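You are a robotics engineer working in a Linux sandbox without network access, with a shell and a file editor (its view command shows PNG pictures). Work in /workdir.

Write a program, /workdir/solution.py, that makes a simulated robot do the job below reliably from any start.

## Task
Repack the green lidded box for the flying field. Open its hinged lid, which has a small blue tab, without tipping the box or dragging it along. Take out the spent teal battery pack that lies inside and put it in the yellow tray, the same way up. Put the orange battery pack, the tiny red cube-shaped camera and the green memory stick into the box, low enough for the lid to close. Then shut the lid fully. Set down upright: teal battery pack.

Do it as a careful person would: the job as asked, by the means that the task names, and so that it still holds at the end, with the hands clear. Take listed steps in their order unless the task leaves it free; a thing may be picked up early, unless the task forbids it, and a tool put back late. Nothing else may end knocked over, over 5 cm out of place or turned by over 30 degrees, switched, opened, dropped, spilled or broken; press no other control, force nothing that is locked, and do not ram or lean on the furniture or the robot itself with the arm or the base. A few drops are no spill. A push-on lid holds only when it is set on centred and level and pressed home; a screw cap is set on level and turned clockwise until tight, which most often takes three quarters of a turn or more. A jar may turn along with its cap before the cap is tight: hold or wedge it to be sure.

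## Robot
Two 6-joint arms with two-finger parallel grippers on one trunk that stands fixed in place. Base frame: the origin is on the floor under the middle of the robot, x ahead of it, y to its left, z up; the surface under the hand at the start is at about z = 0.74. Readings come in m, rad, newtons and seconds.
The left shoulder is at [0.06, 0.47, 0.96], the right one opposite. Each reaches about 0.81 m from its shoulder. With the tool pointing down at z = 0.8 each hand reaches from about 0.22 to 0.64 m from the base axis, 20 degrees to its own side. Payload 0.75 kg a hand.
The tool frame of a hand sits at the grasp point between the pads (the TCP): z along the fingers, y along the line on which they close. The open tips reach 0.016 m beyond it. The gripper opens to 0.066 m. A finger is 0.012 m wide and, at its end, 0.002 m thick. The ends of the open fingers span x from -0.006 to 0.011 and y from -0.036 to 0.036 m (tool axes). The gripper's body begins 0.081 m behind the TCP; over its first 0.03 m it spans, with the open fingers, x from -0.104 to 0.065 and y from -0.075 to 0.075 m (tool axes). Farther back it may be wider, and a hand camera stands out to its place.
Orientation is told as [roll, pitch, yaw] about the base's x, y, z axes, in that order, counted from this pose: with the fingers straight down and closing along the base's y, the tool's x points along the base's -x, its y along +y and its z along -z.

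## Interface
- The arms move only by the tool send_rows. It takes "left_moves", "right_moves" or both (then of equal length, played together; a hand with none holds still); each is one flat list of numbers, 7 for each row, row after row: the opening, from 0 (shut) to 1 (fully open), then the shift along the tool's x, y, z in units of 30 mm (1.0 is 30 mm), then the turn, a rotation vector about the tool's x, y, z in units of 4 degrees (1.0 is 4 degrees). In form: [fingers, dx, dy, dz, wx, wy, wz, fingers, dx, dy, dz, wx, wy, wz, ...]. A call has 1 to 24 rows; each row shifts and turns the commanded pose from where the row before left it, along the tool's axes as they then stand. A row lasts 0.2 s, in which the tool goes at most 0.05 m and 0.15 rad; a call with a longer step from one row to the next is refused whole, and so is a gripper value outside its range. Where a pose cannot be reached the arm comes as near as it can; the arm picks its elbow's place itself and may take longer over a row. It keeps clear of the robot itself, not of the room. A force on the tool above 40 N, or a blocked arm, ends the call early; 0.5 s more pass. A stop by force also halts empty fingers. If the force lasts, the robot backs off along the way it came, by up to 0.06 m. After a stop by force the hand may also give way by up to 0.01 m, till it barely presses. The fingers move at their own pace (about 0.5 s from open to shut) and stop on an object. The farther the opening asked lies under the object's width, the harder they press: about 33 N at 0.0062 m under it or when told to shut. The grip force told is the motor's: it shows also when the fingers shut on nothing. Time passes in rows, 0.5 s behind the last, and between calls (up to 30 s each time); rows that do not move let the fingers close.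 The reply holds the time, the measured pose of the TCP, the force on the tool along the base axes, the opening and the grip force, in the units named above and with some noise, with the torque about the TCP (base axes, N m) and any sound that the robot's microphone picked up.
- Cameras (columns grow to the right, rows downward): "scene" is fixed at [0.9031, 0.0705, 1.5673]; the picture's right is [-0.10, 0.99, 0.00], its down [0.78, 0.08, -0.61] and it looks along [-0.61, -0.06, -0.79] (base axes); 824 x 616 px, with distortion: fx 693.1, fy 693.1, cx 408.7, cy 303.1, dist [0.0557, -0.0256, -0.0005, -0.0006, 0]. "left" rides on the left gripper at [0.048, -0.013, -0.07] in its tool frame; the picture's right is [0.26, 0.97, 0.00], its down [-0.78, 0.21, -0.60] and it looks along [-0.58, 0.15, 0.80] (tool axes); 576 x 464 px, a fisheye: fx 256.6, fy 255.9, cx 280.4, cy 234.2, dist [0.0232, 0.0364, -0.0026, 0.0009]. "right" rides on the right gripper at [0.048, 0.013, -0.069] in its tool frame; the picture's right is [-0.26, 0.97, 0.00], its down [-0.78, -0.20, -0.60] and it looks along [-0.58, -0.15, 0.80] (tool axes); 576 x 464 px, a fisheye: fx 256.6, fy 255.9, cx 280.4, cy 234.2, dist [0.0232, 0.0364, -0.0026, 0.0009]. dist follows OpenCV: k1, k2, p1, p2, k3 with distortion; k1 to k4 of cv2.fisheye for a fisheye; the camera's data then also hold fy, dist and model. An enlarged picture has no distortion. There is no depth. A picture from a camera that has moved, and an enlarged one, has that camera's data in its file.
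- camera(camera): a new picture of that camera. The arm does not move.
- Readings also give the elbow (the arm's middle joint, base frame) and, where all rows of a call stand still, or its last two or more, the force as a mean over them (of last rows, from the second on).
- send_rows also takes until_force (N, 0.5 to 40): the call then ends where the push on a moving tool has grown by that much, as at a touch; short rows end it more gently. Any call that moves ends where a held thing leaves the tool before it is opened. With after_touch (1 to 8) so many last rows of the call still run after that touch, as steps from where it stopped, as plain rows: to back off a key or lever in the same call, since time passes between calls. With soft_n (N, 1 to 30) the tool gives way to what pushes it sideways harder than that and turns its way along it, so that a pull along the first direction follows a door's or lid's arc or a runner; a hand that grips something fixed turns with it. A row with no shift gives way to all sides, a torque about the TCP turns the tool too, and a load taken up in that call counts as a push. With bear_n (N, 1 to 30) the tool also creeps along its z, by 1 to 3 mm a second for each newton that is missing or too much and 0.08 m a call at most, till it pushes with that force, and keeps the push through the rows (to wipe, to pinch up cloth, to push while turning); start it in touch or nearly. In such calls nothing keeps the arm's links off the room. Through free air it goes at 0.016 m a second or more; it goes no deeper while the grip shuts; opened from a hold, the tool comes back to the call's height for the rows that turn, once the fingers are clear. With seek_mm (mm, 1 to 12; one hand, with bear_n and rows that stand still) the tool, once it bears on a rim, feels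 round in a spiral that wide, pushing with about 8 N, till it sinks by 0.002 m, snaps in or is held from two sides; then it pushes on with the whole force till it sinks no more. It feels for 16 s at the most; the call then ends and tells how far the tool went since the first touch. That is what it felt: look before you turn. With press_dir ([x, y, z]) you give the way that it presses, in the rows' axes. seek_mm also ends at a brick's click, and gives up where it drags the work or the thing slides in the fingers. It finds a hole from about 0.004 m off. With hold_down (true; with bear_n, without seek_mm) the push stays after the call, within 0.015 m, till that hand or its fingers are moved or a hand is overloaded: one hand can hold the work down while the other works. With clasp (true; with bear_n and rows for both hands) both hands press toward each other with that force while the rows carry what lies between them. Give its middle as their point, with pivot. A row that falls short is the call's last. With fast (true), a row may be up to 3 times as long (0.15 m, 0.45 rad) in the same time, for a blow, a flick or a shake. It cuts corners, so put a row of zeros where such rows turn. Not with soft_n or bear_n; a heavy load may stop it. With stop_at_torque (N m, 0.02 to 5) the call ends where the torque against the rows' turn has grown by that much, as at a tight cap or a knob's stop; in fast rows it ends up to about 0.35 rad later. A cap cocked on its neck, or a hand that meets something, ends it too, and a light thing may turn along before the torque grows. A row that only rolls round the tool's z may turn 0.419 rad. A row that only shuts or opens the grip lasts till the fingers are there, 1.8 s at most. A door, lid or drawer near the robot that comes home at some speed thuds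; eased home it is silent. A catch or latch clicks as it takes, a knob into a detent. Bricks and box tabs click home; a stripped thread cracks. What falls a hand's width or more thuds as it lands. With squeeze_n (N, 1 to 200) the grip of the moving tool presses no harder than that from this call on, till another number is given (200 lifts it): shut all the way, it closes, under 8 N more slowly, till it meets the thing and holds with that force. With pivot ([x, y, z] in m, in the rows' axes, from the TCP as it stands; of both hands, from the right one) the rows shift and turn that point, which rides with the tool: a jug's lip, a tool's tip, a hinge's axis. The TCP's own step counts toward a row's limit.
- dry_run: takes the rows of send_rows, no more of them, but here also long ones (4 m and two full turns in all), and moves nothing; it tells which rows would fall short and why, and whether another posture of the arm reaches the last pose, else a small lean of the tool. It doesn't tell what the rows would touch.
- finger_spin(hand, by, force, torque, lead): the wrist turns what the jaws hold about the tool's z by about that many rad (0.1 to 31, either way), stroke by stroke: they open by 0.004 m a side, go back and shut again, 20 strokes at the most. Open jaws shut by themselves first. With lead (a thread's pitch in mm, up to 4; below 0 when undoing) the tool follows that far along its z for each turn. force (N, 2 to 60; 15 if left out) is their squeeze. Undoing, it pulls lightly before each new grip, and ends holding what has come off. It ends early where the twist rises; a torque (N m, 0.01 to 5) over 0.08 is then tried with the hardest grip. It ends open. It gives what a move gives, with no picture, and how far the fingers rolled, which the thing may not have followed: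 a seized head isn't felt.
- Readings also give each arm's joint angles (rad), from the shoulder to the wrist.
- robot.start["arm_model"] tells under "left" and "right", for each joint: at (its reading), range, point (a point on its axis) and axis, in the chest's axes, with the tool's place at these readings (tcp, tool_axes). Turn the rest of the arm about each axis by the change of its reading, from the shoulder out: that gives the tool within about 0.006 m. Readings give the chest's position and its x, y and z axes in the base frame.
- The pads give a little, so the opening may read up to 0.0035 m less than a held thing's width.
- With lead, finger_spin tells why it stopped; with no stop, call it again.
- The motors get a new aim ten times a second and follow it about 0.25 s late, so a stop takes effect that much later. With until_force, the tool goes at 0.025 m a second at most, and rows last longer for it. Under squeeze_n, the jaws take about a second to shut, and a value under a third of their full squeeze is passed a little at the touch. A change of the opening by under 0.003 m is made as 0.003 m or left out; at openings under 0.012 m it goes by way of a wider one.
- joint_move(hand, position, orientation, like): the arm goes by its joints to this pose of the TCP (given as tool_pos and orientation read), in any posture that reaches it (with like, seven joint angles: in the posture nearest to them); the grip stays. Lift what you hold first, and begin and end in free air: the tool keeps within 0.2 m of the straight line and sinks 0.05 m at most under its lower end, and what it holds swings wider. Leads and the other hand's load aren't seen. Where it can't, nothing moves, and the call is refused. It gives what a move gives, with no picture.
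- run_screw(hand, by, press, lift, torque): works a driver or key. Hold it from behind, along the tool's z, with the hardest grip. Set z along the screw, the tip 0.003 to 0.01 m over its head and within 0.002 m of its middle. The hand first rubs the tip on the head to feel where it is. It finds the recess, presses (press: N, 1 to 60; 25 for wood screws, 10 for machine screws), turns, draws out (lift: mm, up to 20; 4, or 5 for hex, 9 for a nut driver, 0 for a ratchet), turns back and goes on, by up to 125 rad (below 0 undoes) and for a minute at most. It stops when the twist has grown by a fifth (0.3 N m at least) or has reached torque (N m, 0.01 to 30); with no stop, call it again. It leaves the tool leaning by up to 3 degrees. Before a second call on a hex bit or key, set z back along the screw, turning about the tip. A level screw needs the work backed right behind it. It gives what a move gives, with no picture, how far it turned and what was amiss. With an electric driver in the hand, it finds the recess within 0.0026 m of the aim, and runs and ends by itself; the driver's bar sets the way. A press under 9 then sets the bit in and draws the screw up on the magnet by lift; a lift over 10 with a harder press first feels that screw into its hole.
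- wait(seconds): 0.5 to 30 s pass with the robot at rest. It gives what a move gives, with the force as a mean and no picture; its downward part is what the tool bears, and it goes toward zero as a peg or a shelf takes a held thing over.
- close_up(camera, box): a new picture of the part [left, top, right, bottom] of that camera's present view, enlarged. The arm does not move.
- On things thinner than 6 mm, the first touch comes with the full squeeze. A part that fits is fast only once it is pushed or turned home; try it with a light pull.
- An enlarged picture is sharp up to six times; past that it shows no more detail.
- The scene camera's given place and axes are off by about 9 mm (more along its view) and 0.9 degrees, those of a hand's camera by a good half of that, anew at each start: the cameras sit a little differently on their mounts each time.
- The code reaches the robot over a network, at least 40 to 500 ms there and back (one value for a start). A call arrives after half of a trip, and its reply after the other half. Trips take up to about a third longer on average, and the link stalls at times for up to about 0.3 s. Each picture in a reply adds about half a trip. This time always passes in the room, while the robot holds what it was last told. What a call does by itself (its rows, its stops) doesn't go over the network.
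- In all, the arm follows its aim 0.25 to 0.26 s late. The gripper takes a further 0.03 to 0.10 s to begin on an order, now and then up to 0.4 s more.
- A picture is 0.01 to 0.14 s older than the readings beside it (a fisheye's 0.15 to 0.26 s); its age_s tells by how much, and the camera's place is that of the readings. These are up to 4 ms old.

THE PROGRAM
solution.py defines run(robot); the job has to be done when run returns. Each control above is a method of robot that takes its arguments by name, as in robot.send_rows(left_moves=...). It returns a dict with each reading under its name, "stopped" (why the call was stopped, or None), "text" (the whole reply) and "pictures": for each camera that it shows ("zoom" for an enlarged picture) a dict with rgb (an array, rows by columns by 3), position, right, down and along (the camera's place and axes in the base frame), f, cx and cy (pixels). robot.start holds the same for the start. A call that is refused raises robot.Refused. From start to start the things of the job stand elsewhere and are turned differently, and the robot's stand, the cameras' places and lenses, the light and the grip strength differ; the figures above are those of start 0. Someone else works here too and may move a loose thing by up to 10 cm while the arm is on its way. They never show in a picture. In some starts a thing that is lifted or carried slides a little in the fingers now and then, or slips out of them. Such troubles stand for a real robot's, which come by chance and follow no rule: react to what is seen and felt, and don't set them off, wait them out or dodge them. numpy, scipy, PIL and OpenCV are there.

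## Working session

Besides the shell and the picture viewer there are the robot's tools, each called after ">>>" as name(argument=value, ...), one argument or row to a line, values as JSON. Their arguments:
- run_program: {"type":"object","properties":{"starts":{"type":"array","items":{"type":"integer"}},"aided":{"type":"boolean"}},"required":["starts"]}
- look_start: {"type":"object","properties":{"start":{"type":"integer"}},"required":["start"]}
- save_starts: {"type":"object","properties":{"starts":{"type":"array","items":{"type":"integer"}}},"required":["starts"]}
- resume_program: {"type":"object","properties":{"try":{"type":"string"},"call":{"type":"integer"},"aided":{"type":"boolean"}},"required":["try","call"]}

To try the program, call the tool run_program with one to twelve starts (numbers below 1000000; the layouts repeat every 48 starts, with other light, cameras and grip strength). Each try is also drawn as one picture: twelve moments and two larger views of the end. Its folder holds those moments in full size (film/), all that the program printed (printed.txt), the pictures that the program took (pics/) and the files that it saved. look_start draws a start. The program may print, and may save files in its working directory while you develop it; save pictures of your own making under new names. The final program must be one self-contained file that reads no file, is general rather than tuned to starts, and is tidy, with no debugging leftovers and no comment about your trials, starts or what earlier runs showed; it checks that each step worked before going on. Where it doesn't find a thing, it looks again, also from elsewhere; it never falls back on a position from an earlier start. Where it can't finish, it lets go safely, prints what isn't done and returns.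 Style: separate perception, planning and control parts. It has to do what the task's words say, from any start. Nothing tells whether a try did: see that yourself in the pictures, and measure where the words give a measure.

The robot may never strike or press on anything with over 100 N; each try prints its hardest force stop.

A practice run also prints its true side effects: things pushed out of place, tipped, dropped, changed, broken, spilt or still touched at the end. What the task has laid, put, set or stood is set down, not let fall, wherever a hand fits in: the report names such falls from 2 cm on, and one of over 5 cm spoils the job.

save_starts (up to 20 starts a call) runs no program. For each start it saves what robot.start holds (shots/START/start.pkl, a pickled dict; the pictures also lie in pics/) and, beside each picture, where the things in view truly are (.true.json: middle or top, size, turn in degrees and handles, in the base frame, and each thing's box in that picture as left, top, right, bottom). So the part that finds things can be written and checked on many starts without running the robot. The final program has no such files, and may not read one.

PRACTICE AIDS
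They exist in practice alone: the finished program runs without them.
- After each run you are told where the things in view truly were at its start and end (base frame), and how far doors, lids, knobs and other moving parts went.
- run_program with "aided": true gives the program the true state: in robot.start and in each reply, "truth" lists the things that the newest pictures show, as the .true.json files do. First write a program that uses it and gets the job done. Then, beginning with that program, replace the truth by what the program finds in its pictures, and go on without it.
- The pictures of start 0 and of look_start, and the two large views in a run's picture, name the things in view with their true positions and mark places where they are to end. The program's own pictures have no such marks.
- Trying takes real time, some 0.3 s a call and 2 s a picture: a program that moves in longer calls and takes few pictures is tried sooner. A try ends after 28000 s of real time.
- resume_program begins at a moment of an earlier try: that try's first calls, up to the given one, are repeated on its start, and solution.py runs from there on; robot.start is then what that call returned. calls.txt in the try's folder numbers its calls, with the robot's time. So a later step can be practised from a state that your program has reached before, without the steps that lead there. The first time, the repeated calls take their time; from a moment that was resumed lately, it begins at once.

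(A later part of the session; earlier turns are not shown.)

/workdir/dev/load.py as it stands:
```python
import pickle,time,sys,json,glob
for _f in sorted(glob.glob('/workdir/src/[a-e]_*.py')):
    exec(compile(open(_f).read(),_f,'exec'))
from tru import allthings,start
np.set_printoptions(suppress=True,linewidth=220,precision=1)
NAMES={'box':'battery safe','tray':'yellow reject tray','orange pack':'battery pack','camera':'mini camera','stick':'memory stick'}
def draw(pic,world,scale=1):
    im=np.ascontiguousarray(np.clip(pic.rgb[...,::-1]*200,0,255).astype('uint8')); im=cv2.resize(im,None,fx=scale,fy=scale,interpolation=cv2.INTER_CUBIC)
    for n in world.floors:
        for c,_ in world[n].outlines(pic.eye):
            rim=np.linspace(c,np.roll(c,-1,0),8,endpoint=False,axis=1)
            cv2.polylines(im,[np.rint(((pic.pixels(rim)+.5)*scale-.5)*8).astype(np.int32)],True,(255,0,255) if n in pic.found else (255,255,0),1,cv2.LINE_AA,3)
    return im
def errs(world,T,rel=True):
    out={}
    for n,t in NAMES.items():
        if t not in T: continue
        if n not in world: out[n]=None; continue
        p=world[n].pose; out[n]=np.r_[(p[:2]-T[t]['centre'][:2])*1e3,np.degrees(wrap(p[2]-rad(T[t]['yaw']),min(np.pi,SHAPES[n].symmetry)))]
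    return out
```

```bash
cd /workdir && sed -n 300,560p src/e_task.py; cat dev/harness.py
```

```text
        trace("led", arm.lag(TIP) * 1e3)
        if target == 0:
            self.press_home(arm)
        worker.glide(arm, stroke.path[-1:], 0.012)

    def press_home(self, arm):
        """Press on the lid, harder and harder, till the catch clicks."""
        for force in (8, 14, 20, 26, 31, 36):
            if "click" in self.rig.text:
                break
            arm.push(-force * Z, TIP)
            done = self.rig.hold(arm, 3)
            trace("press", force, self.world["box"].local(arm.point(TIP)) * 1e3)
            if not done:
                break
        arm.push(np.zeros(3))
        self.rig.hold(arm)


class Packer:
    """Moving the loose things."""

    def __init__(self, worker):
        self.worker, self.rig, self.world = worker, worker.rig, worker.world
        self.stage, self.fallen, self.boxed = None, None, {}

    def is_home(self, name):
        floor = self.world.floors.get(name, TABLE_Z)
        return floor == TABLE_Z + TRAY_FLOOR if name == "teal pack" else floor >= TABLE_Z + BOX_FLOOR

    def homes(self, name):
        """The sets of spots at which a thing may end."""
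        if name == "teal pack":
            return [spots_in_tray(self.world["tray"])]
        waiting = sum(other != name and not self.is_home(other) for other in NEW_THINGS)
        homes = [spots_in_box(self.world["box"], name, waiting, [model.kin.shoulder for model in self.worker.models])]
        if name == "stick" and self.is_home("orange pack"):
            homes.append(spots_on_pack(self.world["orange pack"]))
        return homes

    def locate(self, name):
        """Find a thing. One that was let go inside the box and shows nowhere else lies hidden there."""
        try:
            self.worker.find(name)
        except Setback:
            if name not in self.boxed:
                raise
            self.world.expect(name, self.boxed[name].pose, self.boxed[name].floor)

    def bring_nearer(self, name):
        """Move a thing to its place, or to a spot on the way there; True if it is in its place.
        One that has fallen into its place is set down there properly, if it can be taken."""
        worker = self.worker
        if not worker.held:
            worker.find("tray" if name == "teal pack" else "box")
            self.locate(name)
            fallen, self.fallen = self.fallen == name and self.world.is_sharp(name), None
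            if self.is_home(name) and not fallen:
                return True
            options = all_grasps(worker.obstacles(), name, worker.models)
            if not options:
                return self.is_home(name) or self.nudge(name)
            self.pick_up(best_transfer(worker.obstacles(), options, worker.models, self.homes(name)))
        self.set_down()
        return self.is_home(name)

    def clear_way_for_lid(self, name):
        """Move a thing to a handy spot if the open lid would be in the way of taking it."""
        worker = self.worker
        if not worker.held:
            worker.find(name)
            transfer = early_transfer(worker.obstacles(), name, worker.models, self.homes(name))
            if transfer.grasp is None:
                return True
            self.pick_up(transfer)
        self.set_down()
        return True

    def nudge(self, name):
        """Slide a thing that lies too tight for any grasp a little way towards the open, and look at it again."""
        worker = self.worker
        for _ in range(2):
            stroke = freeing_stroke(worker.obstacles(), name, worker.models)
            if stroke.path is None:
                self.world.forget(name)
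                raise Setback(f"no way to get at the {name}")
            arm = worker.take_turn(stroke.model)
            trace("nudge", name, arm.side, round(stroke.cost, 1))
            if np.linalg.norm(arm.point(TIP, stroke.path[0]) - arm.point(TIP)) < 0.015:
                break
            worker.travel(arm, stroke.path[0], 0.0)
            worker.look(arm)
        worker.travel(arm, stroke.path[0], 0.0)
        self.rig.settle(arm)
        self.world.forget(name)
        worker.glide(arm, stroke.path[1:], 0.008)
        worker.look(arm)
        return False

    def refit(self, grasp):
        """The same grasp on the thing as it is now known to lie."""
        for fresh in grasps(self.worker.obstacles(), grasp.name, grasp.model, like=grasp):
            if fresh.cost < grasp.cost + 6:
                return fresh
        raise Setback(f"the {grasp.name} does not lie as planned")

    def pick_up(self, transfer):
        worker, grasp = self.worker, transfer.grasp
        if grasp is None:
            raise Setback("no way to move it")
        name, arm = grasp.name, worker.take_turn(grasp.model)
        self.boxed.pop(name, None)
        trace("pick", name, arm.side, grasp.choice, round(grasp.cost, 1), round(transfer.cost, 1), transfer.staged)
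        worker.travel(arm, grasp.path[-1], grasp.opening)
        if name not in worker.look(arm):
            self.world.forget(name)
            raise Setback(f"the {name} is not where it was")
        grasp = self.refit(grasp)
        worker.travel(arm, grasp.path[-1])
        near = len(grasp.path) // 2
        worker.glide(arm, grasp.path[:near - 1:-1], 0.012)
        self.rig.settle(arm)
        worker.look(arm)
        grasp = self.refit(grasp)
        if np.linalg.norm(arm.point(TIP, grasp.path[near]) - arm.point(TIP)) > 0.015:
            raise Setback(f"the {name} has been moved")
        worker.glide(arm, grasp.path[near::-1], 0.008)
        trace("down", arm.lag(TIP) * 1e3)
        if np.linalg.norm(arm.lag(TIP)) > 0.008:
            worker.glide(arm, grasp.path[1:], 0.012)
            raise Setback(f"the fingers met something beside the {name}")
        self.rig.set_opening(arm, max(grasp.width - 0.009, 0.0))
        trace("shut", round(arm.width * 1e3, 1), arm.lag(TIP) * 1e3)
        self.world.forget(name, hand=arm.point())
        if not self.holds(arm, grasp):
            self.rig.set_opening(arm, grasp.opening)
            worker.glide(arm, grasp.path[1:], 0.012)
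            raise Setback(f"the fingers missed the {name}")
        worker.held, self.stage = grasp, transfer.spots if transfer.staged else None
        worker.glide(arm, grasp.path[1:], 0.01)

    @staticmethod
    def holds(arm, grasp):
        return -0.005 < arm.width - grasp.width < 0.006

    def check_grip(self):
        """After a setback: is the thing still between the fingers?"""
        grasp = self.worker.held
        arm = grasp and self.worker.arms[grasp.model]
        if grasp and not self.holds(arm, grasp):
            self.worker.held, self.fallen = None, grasp.name
            self.world.forget(grasp.name, hand=arm.point())

    def placing(self, grasp, anywhere):
        """The path up from where the held thing is best set down, and the floor there."""
        obstacles = self.worker.obstacles()
        homes = [] if anywhere else [self.stage] if self.stage else self.homes(grasp.name)
        for choices in (homes, [spots_on_table(obstacles, grasp.name, grasp.model.kin.shoulder)]):
            found = [(cost, path, spots.floor) for spots in choices for path, cost in placings(obstacles, grasp, spots)]
            if found:
                trace("placing", [(round(c, 1), f) for c, _, f in found])
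                return min(found, key=lambda placing: placing[0])[1:]
        raise Setback(f"no place for the {grasp.name}")

    def set_down(self, anywhere=False):
        """Set the held thing down in its place or else on the table, and see where it then lies."""
        worker, grasp = self.worker, self.worker.held
        arm = worker.arms[grasp.model]
        worker.travel(arm, self.placing(grasp, anywhere)[0][-1])
        worker.look(arm)
        path, floor = self.placing(grasp, anywhere)
        worker.travel(arm, path[-1])
        self.rig.settle(arm)
        worker.glide(arm, path[::-1], 0.008)
        for _ in range(8):
            trace("touch", arm.lag(TIP) * 1e3, round(arm.width * 1e3, 1))
            if arm.lag(TIP)[2] > 0.0045:
                break
            worker.follow(arm, arm.shifted(-0.003 * Z))
        if not self.holds(arm, grasp):
            raise Setback(f"the {grasp.name} has slipped out")
        worker.follow(arm, arm.shifted((arm.lag(TIP)[2] - 0.002) * Z))
        self.rig.set_opening(arm, release_width(grasp))
        thing, worker.held = grasp.thing(arm.q, floor), None
        self.world.expect(grasp.name, thing.pose, floor)
        if grasp.name in NEW_THINGS and self.is_home(grasp.name):
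            self.boxed[grasp.name] = thing
        worker.glide(arm, path[1:], 0.01)
        if not any(grasp.name in look() for look in (lambda: worker.look(arm), lambda: worker.view(arm.model, thing.origin, 0.24))):
            self.world.forget(grasp.name)
            raise Setback(f"the {grasp.name} is not where it was set down")

    def let_go(self):
        """Set down whatever is still held."""
        if self.worker.held:
            self.set_down(anywhere=True)
        return True


class Job:
    """The steps in their order. Each is repeated till it finds its goal reached."""

    TRIES = 12

    def __init__(self, robot):
        self.worker = Worker(robot)
        self.lid, self.packer = Lid(self.worker), Packer(self.worker)

    def persist(self, step, *arguments):
        for _ in range(self.TRIES):
            try:
                if step(*arguments):
                    return True
            except Exception as setback:
                print("Setback:", setback)
                trace("SETBACK", setback, "" if isinstance(setback, Setback) else _tb.format_exc())
                self.packer.check_grip()
        return False

    def all_packed(self):
        """Look over the table once more, and put right what is not in its place."""
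        self.worker.overview()
        return all(self.packer.bring_nearer(name) for name in ("teal pack", *NEW_THINGS))

    def hands_clear(self):
        self.worker.overview()
        return True

    def do(self):
        """Returns the steps that are not done."""
        lid, packer = self.lid, self.packer
        steps = [("finding the box", self.worker.survey),
                 *((f"getting at the {name}", packer.clear_way_for_lid, name) for name in NEW_THINGS),
                 ("opening the lid", lid.open_further),
                 ("putting the teal pack in the tray", packer.bring_nearer, "teal pack"),
                 *((f"putting the {name} in the box", packer.bring_nearer, name) for name in NEW_THINGS),
                 ("checking the contents", self.all_packed),
                 ("shutting the lid", lid.shut_further)]
        while steps and self.persist(*steps[0][1:]):
            steps.pop(0)
        self.persist(packer.let_go)
        self.persist(self.hands_clear)
        return [step[0] for step in steps]


def run(robot):
    undone = Job(robot).do()
    print("Not done: " + "; ".join(undone) if undone else "The box is repacked and shut.")

# ---- development harness ----
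import pickle as _pk, time as _tm, traceback as _tb
np.set_printoptions(suppress=True, linewidth=250, precision=1)
_LOG = open('log.txt', 'w', buffering=1)
_TXT = open('texts.txt', 'w', buffering=1)
_print = print
def print(*a, **k): _print(*a, file=_LOG)
_S = dict(truth={}, events=[], calls=0, last=None, worker=None)
_NM = {'box':'battery safe','tray':'yellow reject tray','orange pack':'orange','teal pack':'teal','camera':'mini camera','stick':'memory stick'}
def _note(reply):
    for t in reply.get('truth') or []:
        n = t['name']
        if n == 'battery pack': n = 'teal' if max(t['size'][2], sorted(t['size'])[1]) > 0.041 else 'orange'
        _S['truth'][n] = t
def _state():
    T = _S['truth']
    if 'battery safe' not in T: return ''
    b = T['battery safe']; _S.setdefault('b0', np.array(b['centre']))
    return 'box %s y%.0f t%.0f lid %.1f' % ((np.array(b['centre']) - _S['b0']) * 1e3, b['yaw'], b['tilt'], T.get('battery safe lid', {}).get('now', -1))
def trace(*a):
    r = _S['last']
    print('[%d]' % _S['calls'], *a, '|', *(['F', np.array(r['right_wrist_force']).round(), np.array(r['left_wrist_force']).round()] if r and a[0] in ('catch','press') else []), _state())
class _Spy:
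    def __init__(s, robot): s.r, s.start, s.Refused = robot, robot.start, robot.Refused; _note(s.start)
    def __getattr__(s, k):
        def f(**kw):
            _S['calls'] += 1
            r = getattr(s.r, k)(**kw); _note(r)
            if 'left_tool_pos' in r:
                _S['last'] = r; _print('[%d]' % _S['calls'], k, r['text'], file=_TXT)
                x = [l for l in r['text'].split('\n') if l and not l.startswith(('left', 'right', 'chest', 't:', 'stops so far'))]
                if x or r['stopped']: print('[%d]' % _S['calls'], '!!', (r['stopped'] or '')[:110], x if not r['stopped'] else [l for l in x if r['stopped'] not in l], np.array(r['right_wrist_force']).round(), np.array(r['left_wrist_force']).round(), _state())
            return r
        return f
def _c(x): return x.side if isinstance(x, ArmModel) else dict(held=x.name, side=x.model.side, corners=x.corners, origin=x.origin, axes=x.axes) if isinstance(x, Grasp) else x
def _wrap(name):
    old = getattr(World, name)
    def f(self, *a, **k):
        out = old(self, *a, **k)
        _S['events'].append((name, [_c(x) for x in a], {n: _c(x) for n, x in k.items()}, dict(_S['truth']), _S['calls']))
        if name == 'observe':
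            T = _S['truth']; s = ''
            for n in out.found:
                if n == 'seam': s += ' seam'; continue
                p = self[n].pose; t = T.get(_NM[n])
                if t is None: s += ' %s(%.0f,%.0f,%.0f)' % (n[:3], p[0]*1e3, p[1]*1e3, np.degrees(p[2])); continue
                c = np.array(t['centre'][:2]); y = rad(t['yaw'])
                if n == 'camera': y -= np.pi / 2; c = c - 0.0055 * np.array([np.cos(y), np.sin(y)])
                s += ' %s(%.0f,%.0f,%.0f)' % (n[:3], *(p[:2] - c) * 1e3, np.degrees(wrap(p[2] - y, 2*np.pi if n in ('box','camera') else np.pi)))
                if n == 'box': s += 'lid%.1f/%.1f' % (np.degrees(p[3]), T.get('battery safe lid', {}).get('now', -1))
            print('[%d]' % _S['calls'], 'see', a[1].side if len(a) > 1 and a[1] else 'scene', s)
        return out
    setattr(World, name, f)
for _n in ('observe', 'below_seam', 'disturb', 'expect', 'forget'): _wrap(_n)
_run = run
def run(robot):
    t0 = _tm.time()
    try: _run(_Spy(robot))
    except Exception: _tb.print_exc(file=_LOG); _print(_tb.format_exc()[-300:])
    print('calls', _S['calls'], 'real %.0f' % (_tm.time() - t0), 'sim', _S['last'] and _S['last']['t'], _state())
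    st = {k: v for k, v in robot.start.items() if k != 'pictures'}
    _pk.dump((st, _S['events']), open('events.pkl', 'wb'))
```

```bash
cd /workdir && cat src/d_control.py; cat dev/ng.py; cat dev/ps.py
```

```text
# ----------------------------------------------------------------------------
# Control
# ----------------------------------------------------------------------------

ROW_SHIFT, ROW_TURN, MOST_ROWS = 0.03, rad(4), 24


class Arm:
    """One arm: where it is (q), where it is meant to be (goal), and what it is told in order to get there (aim)."""

    SAG = np.array([0, 3.18, 1.5, 19, 9, 0]) * 1e-3
    PLAY = np.array([2.5, 11, 7, 3, 3.4, 3.2]) * 1e-3
    PLAY_BY_WEIGHT = np.array([0, 1.2, 0, 0, 0, 0]) * 1e-3
    STIFFNESS = np.array([172.0, 320.0, 370.0, 62.0, 130.0, 30.0])

    def __init__(self, model, start):
        self.model, self.kin, self.side = model, model.kin, model.side
        self.read(start)
        self.opening = self.width
        self.forget_command()

    def read(self, reply):
        self.q, self.width = self.model.joints(reply), reply[self.side + "_width"]

    def forget_command(self):
        """After a stop the robot takes the pose that it has reached as its command."""
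        self.aim, self.goal = self.q.copy(), self.q.copy()
        self.way, self.trim, self.load = np.zeros((3, 6))

    def point(self, local=np.zeros(3), q=None):
        position, tool = self.model.pose(self.q if q is None else q)
        return position + tool @ local

    def lag(self, local=np.zeros(3)):
        """How far a point of the tool is from where it is meant to be."""
        return self.point(local) - self.point(local, self.goal)

    def shifted(self, shift, step=0.02):
        """A straight path from the goal on; it stands still if the arm cannot go that way."""
        path = self.model.line(self.goal, self.point(q=self.goal) + shift, step=step)
        return self.goal[None] if path is None else path

    def push(self, force, local=np.zeros(3)):
        """From the next move on, stay where the arm now is and let a point of the tool push with this force."""
        lever = self.model.pose(self.q)[1] @ local
        self.load = self.kin.jacobian(self.q).T @ np.r_[force, np.cross(lever, force)]
        self.goal, self.way, self.trim = self.q.copy(), np.zeros(6), np.zeros(6)

    def aim_for(self, q):
        """The command that brings the joints to q against sag and friction, there to push as wanted."""
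        self.way = np.where(abs(q - self.goal) > 3e-4, np.sign(q - self.goal), self.way)
        self.goal, weight = q, self.kin.weight(q)
        friction = self.way * (self.PLAY + self.PLAY_BY_WEIGHT * abs(weight))
        return q - self.SAG * weight + friction + self.load / self.STIFFNESS + self.trim

    def step_to(self, aim):
        """The shift and turn, in the tool's axes, from the present command to another."""
        (p0, p1), (r0, r1) = self.kin.pose(np.array([self.aim, aim]))
        return r0.T @ (p1 - p0), turn_vector(r0.T @ r1)

    def rows_needed(self, aim):
        shift, swing = self.step_to(aim)
        return int(max(np.linalg.norm(shift) / 0.045, np.linalg.norm(swing) / 0.135)) + 1

    def row(self, aim):
        shift, swing = self.step_to(aim)
        self.aim = aim
        return [float(v) for v in (np.clip(self.opening / OPEN_WIDTH, 0, 1), *shift / ROW_SHIFT, *swing / ROW_TURN)]


class Rig:
    """Both arms and the link to the robot."""

    def __init__(self, robot, models):
        self.robot, self.text = robot, ""
        self.arms = {model: Arm(model, robot.start) for model in models}

    def take(self, reply):
        self.text = reply["text"]
        for arm in self.arms.values():
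            arm.read(reply)
            if reply["stopped"]:
                arm.forget_command()
        return not reply["stopped"]

    def picture(self, camera):
        return self.robot.camera(camera=camera)["pictures"][camera]

    def move(self, paths, slow=1):
        """Play {arm: joint path} together, with at least `slow` rows to a pose; False if the robot stopped early."""
        rows = {arm: [] for arm in paths}
        for index in range(max(len(path) for path in paths.values())):
            aims = {arm: arm.aim_for(path[min(index, len(path) - 1)]) for arm, path in paths.items()}
            count = max(slow, *(arm.rows_needed(aim) for arm, aim in aims.items()))
            for arm, aim in aims.items():
                rows[arm] += [arm.row(between) for between in np.linspace(arm.aim, aim, count + 1)[1:]]
        for first in range(0, len(rows[arm]), MOST_ROWS):
            moves = {arm.side + "_moves": sum(own[first:first + MOST_ROWS], []) for arm, own in rows.items()}
            if not self.take(self.robot.send_rows(**moves)):
                return False
        return True

    def hold(self, arm, rows=1):
        return self.move({arm: [arm.goal]}, rows)

    def set_opening(self, arm, opening):
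        arm.opening = opening
        return self.hold(arm, 3)

    def align(self, arm):
        """Have the robot's command, which the rows only change, set to a known pose: the present one."""
        q = arm.q
        position, tool = arm.kin.pose(q)
        orientation = Rotation.from_matrix(tool @ DOWN).as_euler("xyz")
        reached = self.take(self.robot.joint_move(hand=arm.side, position=position.tolist(),
                                                  orientation=orientation.tolist(), like=arm.kin.to_reading(q)))
        arm.forget_command()
        arm.aim = q if reached else arm.q

    def settle(self, arm, tolerance=0.0012):
        """In free air, take out what the arm still lacks of its goal."""
        for _ in range(3):
            if np.linalg.norm(arm.lag(TIP)) < tolerance:
                break
            lack = arm.goal - arm.q
            arm.trim = np.clip(arm.trim + 0.8 * lack * (np.sign(lack) == arm.way), -0.03, 0.03)
            goal, arm.goal = arm.goal, arm.goal - lack * (abs(lack) > 0.002)
            if not self.move({arm: [goal]}):
                return False
        return True
from ps import *
for key,name in (('041_start3_139','orange pack'),('041_start24_178','stick'),('041_start28_171','camera')):
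    o,ms=state(key); t0=time.time(); th=o.things[name]
    print(key,th.pose[:2]*1e3,np.degrees(th.pose[2]),[int(1e3*free_run(o,name,th.axes@rot_z(a)@X)) for a in rad(np.arange(0,360,15))])
    s=freeing_stroke(o,name,ms); print('  ',s.cost,time.time()-t0)
    if s.path is not None:
        p,t=s.model.pose(s.path); tip=p+t@TIP; low=tip[:,2]<tip[:,2].min()+0.001
        print('  ',s.model.side,tip[0]*1e3,tip[low][0]*1e3,tip[low][-1]*1e3,tip[-1]*1e3,'z',t[0][:,2].round(2).tolist(),'y',t[0][:,1].round(2).tolist(),o.changed(**{name:None}).clearance(s.model,s.path,hand_balls(0),0.016)[0].min())
o,ms=state('041_start25_179'); t0=time.time()
homes=[spots_in_box(o.things['box'],'stick',0,[m.kin.shoulder for m in ms]),spots_on_pack(o.things['orange pack'])]
t=best_transfer(o,all_grasps(o,'stick',ms),ms,homes); print(t.cost,t.grasp and t.grasp.choice,t.spots.floor,time.time()-t0)
o,ms=state('041_start24_12'); t0=time.time()
t=early_transfer(o,'stick',ms,[spots_in_box(o.things['box'],'stick',2,[m.kin.shoulder for m in ms])]); print(t.cost,t.grasp and t.grasp.choice,time.time()-t0)
from load import *
def state(key):
    d=pickle.load(open(f'/tmp/st_{key}.pkl','rb'))
    ms=[ArmModel(d['st'],s) for s in('left','right')]
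    for m in ms: m.errors=d['errors'][m.side]
    cl=Clutter(); cl.__dict__.update(d['clutter'])
    th={n:Placed(SHAPES[n],*v) for n,v in d['things'].items()}
    return Obstacles(th,cl,{m:rest_joints(m) for m in ms}),ms
if __name__=='__main__':
  for arg in sys.argv[1:]:
    key,name=arg.split(':'); o,ms=state(key); box=o.things['box']
    print(key,name,'box',box.pose[:2]*1e3,np.degrees(box.pose[2:]),'thing',o.things[name].pose[:2]*1e3,np.degrees(o.things[name].pose[2]))
    homes=lambda _:spots_in_box(box,name,0,[m.kin.shoulder for m in ms])
    for m in ms:
        gs=grasps(o,name,m); print(' ',m.side,len(gs))
        for g in gs[:4]:
            pl=placings(o.with_lid(LID_OPEN),g,homes(m)); print('    ',g.choice,round(g.cost,1),[round(c,1) for _,c in pl])
    t0=time.time(); t=best_transfer(o,name,ms,homes); print('  best',t.cost,t.staged,round(time.time()-t0,1))
```

```bash
cd /workdir && sed -n 1,330p src/b_perception.py
```

```text
# ----------------------------------------------------------------------------
# Perception
# ----------------------------------------------------------------------------

TABLE_Z = 0.74
BOX_HALF = np.array([0.12, 0.08])
BOX_HEIGHT, BOX_FLOOR, TRAY_FLOOR = 0.07, 0.004, 0.002
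HINGE = np.array([0.0, 0.081, 0.071])
TAB = np.array([0.0, -0.086, 0.073])
LID_EDGE, PLUG_AREA = 0.0068, 1.4e-4
LID_RESTING, LID_DOWN, LID_KNOWN = rad(2.6), rad(7), rad(2)


class Part:
    """A convex piece of a thing. One with a `facing` is a face that shows only from that side."""

    def __init__(self, corners, hinged=False, facing=None):
        self.corners, self.hinged, self.facing = corners, hinged, facing
        self.low, self.high = corners.min(0), corners.max(0)

    def outline(self, eye):
        """The corners on the outline as seen from `eye`, in turn, or None."""
        toward = np.clip(eye, self.low, self.high) - eye
        if not toward.any() or (self.facing is not None and unit(toward) @ self.facing > -0.05):
            return None
        flat = (self.corners - eye) @ frame(toward, np.roll(toward, 1) + [0.3, -0.2, 0.1])
        order = cv2.convexHull((flat[:, :2] / flat[:, 2:]).astype(np.float32), returnPoints=False)
        return self.corners[order[:, 0]] if len(order) > 2 else None


class Shape:
    """The coloured part of a thing, with its origin under its middle; `size` is that of the whole thing."""

    def __init__(self, colour, size, parts, symmetry=np.pi, mark=None, capped=False, slack=0.0008):
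        self.colour, self.size, self.parts = colour, np.array(size), parts
        self.symmetry, self.mark, self.capped, self.slack = symmetry, mark, capped, slack
        self.convex = not any(part.hinged for part in parts)


def pack_shape(colour, height):
    x, y = 0.0315, 0.017
    faces = [Part(block([-x, -y, height], [x, y, height]), facing=Z)]
    faces += [Part(block([-x, s * y, 0.001], [x, s * y, height]), facing=s * Y) for s in (-1, 1)]
    return Shape(colour, (0.074, 0.035, height), faces, capped=True)


def finger_parts(width, whole=False):
    """The ends of both fingers, or the whole fingers, in the tool frame."""
    sections = [(0.016, -0.0011, 0.0089, -0.0009, 0.0004), (-0.024, -0.0147, 0.0177, 0.0024, 0.0161)]
    sections += [(-0.062, -0.03, 0.024, 0.002, 0.03)] * whole
    corners = np.vstack([block([x0, y0 + width / 2, z], [x1, y1 + width / 2, z]) for z, x0, x1, y0, y1 in sections])
    return [Part(corners * [1, s, 1]) for s in (-1, 1)]


def in_hand(parts):
    return Placed(Shape("dark", (0, 0, 0), parts), np.zeros(4), 0.0)


SHAPES = {
    "box": Shape("green", (0.24, 0.16, 0.074), [
        Part(np.vstack([rounded(0.1186, 0.0786, 0.0104, 0.0), rounded(0.12, 0.08, 0.0104, BOX_HEIGHT)])),
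        Part(block([-0.12, -0.161, 0.0], [0.12, 0.0, 0.0025]), hinged=True)],
        mark=("teal", block(TAB - [0.008, 0.001, 0], TAB + [0.008, 0.001, 0.002])), slack=0.0002),
    "tray": Shape("yellow", (0.12, 0.10, 0.02), [
        Part(np.vstack([rounded(0.058, 0.048, 0.008, 0.0), rounded(0.06, 0.05, 0.008, 0.02)]))]),
    "orange pack": pack_shape("orange", 0.038),
    "teal pack": pack_shape("teal", 0.044),
    "stick": Shape("green", (0.061, 0.017, 0.008), [
        Part(np.vstack([rounded(0.0185, 0.0085, 0.002, z) for z in (0.001, 0.007)]))]),
    "camera": Shape("red", (0.041, 0.019, 0.019), [
        Part(np.vstack([rounded(0.0095, 0.0095, 0.002, z) for z in (0.001, 0.018)]))],
        symmetry=np.pi / 2, mark=("dark", block([0.014, -0.003, 0.01], [0.017, 0.003, 0.014]))),
}
NEW_THINGS = ("orange pack", "camera", "stick")


class Placed:
    """A shape at a pose: x, y, yaw and the angle of the lid, if it has one."""

    def __init__(self, shape, pose, floor=TABLE_Z):
        self.shape, self.pose, self.floor = shape, np.array(pose, float), floor
        self.origin, self.axes = np.array([pose[0], pose[1], floor]), rot_z(pose[2])
        self.hinge, self.lid_axes = self.origin + self.axes @ HINGE, self.axes @ rot_x(-pose[3])

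    def point(self, local):
        return self.origin + np.asarray(local, float) @ self.axes.T

    def lid_point(self, local):
        """Where the point that has these box coordinates when the lid is shut is now."""
        return self.hinge + (np.asarray(local, float) - HINGE) @ self.lid_axes.T

    def local(self, points):
        return (points - self.origin) @ self.axes

    def covers(self, point):
        return bool(np.all(abs(self.local(point)[:2]) < self.shape.size[:2] / 2))

    def outlines(self, eye):
        for part in self.shape.parts:
            origin, axes = (self.hinge, self.lid_axes) if part.hinged else (self.origin, self.axes)
            corners = part.outline((eye - origin) @ axes)
            if corners is not None:
                yield origin + corners @ axes.T, part.hinged

    def outline_points(self, eye, spacing):
        return np.vstack([np.linspace(a, b, int(np.linalg.norm(b - a) / spacing) + 1, endpoint=False)
                          for corners, _ in self.outlines(eye) for a, b in zip(corners, np.roll(corners, -1, 0))])

    def misses(self, eye, rays):
        """For each ray: its angle outside the outline, how far off the outline is there, and the angle's
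        derivatives by a shift and a turn of the camera and by the pose."""
        miss, hinged = np.full(len(rays), 1.0), np.zeros(len(rays))
        normal, start, edge = np.tile(np.eye(3)[:, None], (1, len(rays), 1))
        for corners, on_lid in self.outlines(eye):
            starts, edges = corners - eye, np.roll(corners, -1, 0) - corners
            normals = unit(np.cross(edges, starts))
            angles = rays @ normals.T
            nearer = angles.max(1) < miss
            k = angles.argmax(1)[nearer]
            miss[nearer], hinged[nearer] = angles.max(1)[nearer], on_lid
            normal[nearer], start[nearer], edge[nearer] = normals[k], starts[k], edges[k]
        across = np.cross(rays, edge)
        depth = (np.cross(start, edge) * across).sum(1) / ((across ** 2).sum(1) + 1e-15)
        depth = np.clip(depth, *np.sort([np.linalg.norm(p, axis=1) for p in (start, start + edge)], 0) * [[0.4], [1]])
        spot, pull = eye + rays * depth[:, None], normal / depth[:, None]
        by_yaw = np.cross(pull, spot - self.origin)[:, 2]
        by_lid = np.cross(spot - self.hinge, pull) @ self.axes[:, 0] * hinged
        return miss, depth, np.column_stack([pull, np.cross(rays, normal), -pull[:, :2], by_yaw, by_lid])


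class Picture:
    """A white-balanced picture with its colour masks and its camera's place and lens."""

    HUES = {"red": (-22, 8, 0.36), "orange": (8, 30, 0.36), "yellow": (36, 66, 0.4),
            "green": (92, 162, 0.24), "teal": (172, 215, 0.2)}

    def __init__(self, data):
        u, _, vt = np.linalg.svd(np.column_stack([data["right"], data["down"], data["along"]]))
        self.eye, self.axes = np.array(data["position"], float), u @ vt
        self.focal, self.centre = np.array([data["f"], data["fy"]]), np.array([data["cx"], data["cy"]])
        self.matrix = np.array([[data["f"], 0, data["cx"]], [0, data["fy"], data["cy"]], [0, 0, 1]])
        self.dist, self.fisheye = np.array(data["dist"], float), data["model"] == "fisheye"
        rgb = cv2.GaussianBlur(data["rgb"].astype(np.float32), (0, 0), 0.8)
        top = rgb.max(2)
        grey = top - rgb.min(2) < 0.25 * top
        self.rgb = rgb / np.median(rgb[grey & (top >= np.percentile(top[grey], 80))], 0)
        hue, saturation, self.value = cv2.split(cv2.cvtColor(self.rgb, cv2.COLOR_RGB2HSV))
        chroma = saturation * self.value
        self.masks = {name: ((hue - low) % 360 < high - low) & (chroma > np.clip(least * self.value, 0.05, least / 2))
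                      for name, (low, high, least) in self.HUES.items()}
        self.masks["dark"] = (chroma < 0.06) & (self.value < 0.33)
        pale = (saturation < 0.24) & (chroma < 0.1) & (self.value > 0.33)
        _, labels, stats, _ = cv2.connectedComponentsWithStats(pale.astype(np.uint8))
        self.masks["table"] = pale & (stats[labels, cv2.CC_STAT_AREA] > 2500)
        rows, columns = np.indices(top.shape)
        self.usable = np.pad(np.ones(np.subtract(top.shape, 12), bool), 6)
        if self.fisheye:
            self.usable &= np.hypot(columns - self.centre[0], rows - self.centre[1]) < 1.06 * self.focal[0]

    def in_frame(self, origin, axes):
        """The same picture with its camera's place given in another frame."""
        other = copy.copy(self)
        other.eye, other.axes = (self.eye - origin) @ axes, axes.T @ self.axes
        return other

    def fisheye_radius(self, angle):
        return angle * np.polyval([*self.dist[::-1], 1.0], angle ** 2)

    def rays(self, pixels):
        pixels = np.asarray(pixels, float).reshape(-1, 2)
        if not self.fisheye:
            flat = cv2.undistortPoints(pixels[:, None], self.matrix, self.dist)[:, 0]
            return unit(np.c_[flat, np.ones(len(flat))]) @ self.axes.T
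        flat, table = (pixels - self.centre) / self.focal, np.linspace(0, 1.5, 150)
        angle = np.interp(np.linalg.norm(flat, axis=1), self.fisheye_radius(table), table)
        return np.c_[unit(flat) * np.sin(angle)[:, None], np.cos(angle)] @ self.axes.T

    def pixels(self, points):
        local = (np.reshape(points, (-1, 3)) - self.eye) @ self.axes
        angle = np.arctan2(np.hypot(local[:, 0], local[:, 1]), local[:, 2])
        if self.fisheye:
            return unit(local[:, :2]) * self.fisheye_radius(np.minimum(angle, 1.8))[:, None] * self.focal + self.centre
        radius = np.tan(np.minimum(angle, 0.9))
        radius *= np.polyval([*self.dist[[4, 1, 0]], 1.0], radius ** 2)
        return unit(local[:, :2]) * radius[:, None] * self.focal + self.centre

    def on_level(self, pixels, z):
        rays = self.rays(pixels)
        return self.eye + rays * ((z - self.eye[2]) / np.minimum(rays[:, 2:], -1e-3))

    def sample(self, image, pixels):
        """The image's values at these pixels; zero outside the picture."""
        column, row = np.moveaxis(np.clip(np.rint(pixels).astype(int), 0, np.array(image.shape[::-1]) - 1), -1, 0)
        return image[row, column] * self.usable[row, column]

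    def gaps(self, rim, points):
        """How many pixels each of an array of points lies from the nearest pixel of a rim."""
        blank = np.ones(self.value.shape, np.uint8)
        blank[tuple(np.rint(rim).astype(int).T[::-1])] = 0
        distance = cv2.distanceTransform(blank, cv2.DIST_L2, 3)
        return self.sample(distance, self.pixels(points)).reshape(points.shape[:-1])

    def shows(self, mask, points):
        """The share of these points that fall on the mask."""
        return self.sample(self.masks[mask], self.pixels(points)).mean()

    def silhouette(self, placed, grown=0):
        image = np.zeros(self.value.shape, np.uint8)
        for corners, _ in placed.outlines(self.eye):
            rim = np.linspace(corners, np.roll(corners, -1, 0), 8, endpoint=False, axis=1)
            cv2.fillPoly(image, [np.rint(self.pixels(rim) * 8).astype(np.int32)], 1, shift=3)
        return cv2.dilate(image, disc(grown)) > 0

    def patches(self, mask, shape):
        """The patches of a mask that are on the table and about large enough to be this shape, with their middles."""
        gap = 2 + int(shape.capped * 0.005 * self.focal[0] / max(self.eye[2] - TABLE_Z, 0.1))
        closed = cv2.morphologyEx((mask & self.usable).astype(np.uint8), cv2.MORPH_CLOSE, disc(gap))
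        _, labels, stats, middles = cv2.connectedComponentsWithStats(closed)
        chosen = []
        for label in 1 + np.argsort(-stats[1:, cv2.CC_STAT_AREA])[:6]:
            spot = self.on_level(middles[label], TABLE_Z + shape.size[2])[0]
            area = stats[label, cv2.CC_STAT_AREA] * (np.linalg.norm(spot - self.eye) / self.focal[0]) ** 2
            grazing = shape.convex and unit(self.eye - spot)[2] < 0.35
            if 0.04 < area / shape.size[:2].prod() < 5 and Clutter.spans(spot) and not grazing:
                chosen.append(label)
        if chosen and not shape.convex:
            return [(np.isin(labels, chosen), np.average(middles[chosen], 0, stats[chosen, cv2.CC_STAT_AREA]))]
        return [(labels == label, middles[label]) for label in chosen]

    def grey_specks(self, free):
        """The mask of the small, compact grey patches that lie amid green."""
        green = 1 - self.rgb[..., ::2].mean(2) / np.maximum(self.rgb[..., 1], 1e-3)
        grey = (abs(green) < 0.2) & (self.value > 0.13) & free
        _, labels, stats, _ = cv2.connectedComponentsWithStats(grey.astype(np.uint8))
        width, height, area = stats[:, 2:].T
        specks = np.zeros(grey.shape, bool)
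        for label in np.flatnonzero((area > 12) & (area < 1500) & (area > 0.56 * width * height)):
            speck = labels == label
            near, far = (cv2.dilate(speck.astype(np.uint8), disc(radius)) > 0 for radius in (2, 6))
            ring = far & ~near & free
            if ring.any() and self.masks["green"][ring].mean() > 0.8:
                specks |= speck & (np.median(green[ring]) - np.median(green[speck]) > 0.17)
        return specks

    def rim(self, mask, backdrop, convex=False, most=500):
        """Points on the mask's border, to a part of a pixel, where one of the backdrops lies beyond it."""
        contours = cv2.findContours(mask.astype(np.uint8), cv2.RETR_EXTERNAL, cv2.CHAIN_APPROX_NONE)[0]
        points = np.vstack(contours)[:, 0]
        points = points[::len(points) // most + 1]
        if convex:
            depth = cv2.distanceTransform(hull(mask).astype(np.uint8), cv2.DIST_L2, 3)
            points = points[depth[points[:, 1], points[:, 0]] < 2.1 + 0.06 * depth.max()]
        slopes = np.gradient(cv2.GaussianBlur(mask.astype(np.float32), (0, 0), 2.0))
        outward = -unit(np.column_stack([slope[points[:, 1], points[:, 0]] for slope in slopes[::-1]]))
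        steps = np.arange(-2.5, 3.1, 0.5)
        across = (points[:, None] + outward[:, None] * steps[:, None]).astype(np.float32)
        profile = cv2.remap(self.rgb, across[..., 0], across[..., 1], cv2.INTER_LINEAR)
        inner, change = profile[:, :1], profile[:, -1:] - profile[:, :1]
        passed = np.clip(((profile - inner) * change).sum(2) / ((change ** 2).sum(2) + 1e-9), 0, 1)
        border = points + outward * (steps[-1] + 0.25 - 0.5 * passed.sum(1))[:, None]
        beyond = np.any([self.masks[name] for name in backdrop], 0)
        return border[self.sample(beyond, across[:, -1]) & self.sample(beyond, points + 4.5 * outward)]


def disc(radius):
    return cv2.getStructuringElement(cv2.MORPH_ELLIPSE, (2 * radius + 1,) * 2)


def hull(mask):
    image = np.zeros(mask.shape, np.uint8)
    return cv2.fillConvexPoly(image, cv2.convexHull(cv2.findNonZero(mask.astype(np.uint8))), 1) > 0


class Fit:
    """A shape's pose and the camera's error (shift, turn), fitted together to the rays along the shape's outline."""

    def __init__(self, placed, eye, rays, pixel, camera_spread, pose_spread, first_shift=np.zeros(3)):
        prior = np.zeros((10, 10))
        prior[:6, :6], prior[6:, 6:] = np.linalg.inv(camera_spread), np.diag(np.power(pose_spread, -2.0))
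        start, change = placed.pose, np.r_[first_shift, np.zeros(7)]
        for reach in (30, 20, 12, 8, 5, 3, 2, 2, 1.5, 1.5, 1.5):
            miss, depth, slopes = placed.misses(eye + change[:3], rays @ turn(change[3:6]).T)
            noise = np.hypot(0.6 * pixel, 0.0004 / depth)
            weight = min(0.25, 24 / len(rays)) / noise ** 2 / (1 + (miss / (reach * noise)) ** 2) ** 2
            information = slopes.T @ (weight[:, None] * slopes) + prior
            change -= np.linalg.solve(information, slopes.T @ (weight * miss) + prior @ change)
            placed = Placed(placed.shape, start + change[6:], placed.floor)
        self.placed, self.camera, self.spread = placed, change[:6], np.linalg.inv(information)
        self.agreement = np.mean(abs(miss) < 2.5 * noise)
        self.strain = change[:6] @ prior[:6, :6] @ change[:6]
        self.score, self.filled, self.whole, self.marked = 0.0, 0.0, 0.0, False


class World:
    """Kalman filter over the poses of the things and the errors of the cameras and arms."""

    SCENE, SHAKE = slice(0, 6), slice(6, 12)
    SCENE_SPREAD = np.r_[[0.008] * 3, [0.012] * 3]
    SHAKE_SPREAD = np.r_[[0.0007] * 3, [0.0025] * 3]

    def __init__(self, models):
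        spreads = [self.SCENE_SPREAD, self.SHAKE_SPREAD] + [model.SPREAD for model in models]
        spreads += [np.ones(4)] * (len(SHAPES) + 1)
        ends = np.cumsum([len(spread) for spread in spreads])
        slots = [slice(begin, end) for begin, end in zip(ends[1:], ends[2:])]
        self.slots = dict(zip([*models, *SHAPES, "sighting"], slots))
        self.mean, self.spread = np.zeros(ends[-1]), np.diag(np.concatenate(spreads) ** 2)
        for model in models:
            model.errors = self.mean[self.slots[model]]
        self.floors, self.leads, self.handled = {}, {}, set()
        self.fingers_seen, self.latched = set(), True
        self.clutter = Clutter()

    def __contains__(self, name):
        return name in self.floors

    def __getitem__(self, name):
        return Placed(SHAPES[name], self.mean[self.slots[name]], self.floors[name])

    def forget(self, name, hand=None):
        """A thing's place is no longer known. It is likely near where it was, or under the hand that had it."""
        spot = self.mean[self.slots[name]] if hand is None else hand
        self.leads[name] = np.array([*spot[:2], TABLE_Z])
        self.floors.pop(name, None)
        if hand is not None:
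            self.handled.add(name)

    def reset(self, slot, mean, spread):
```

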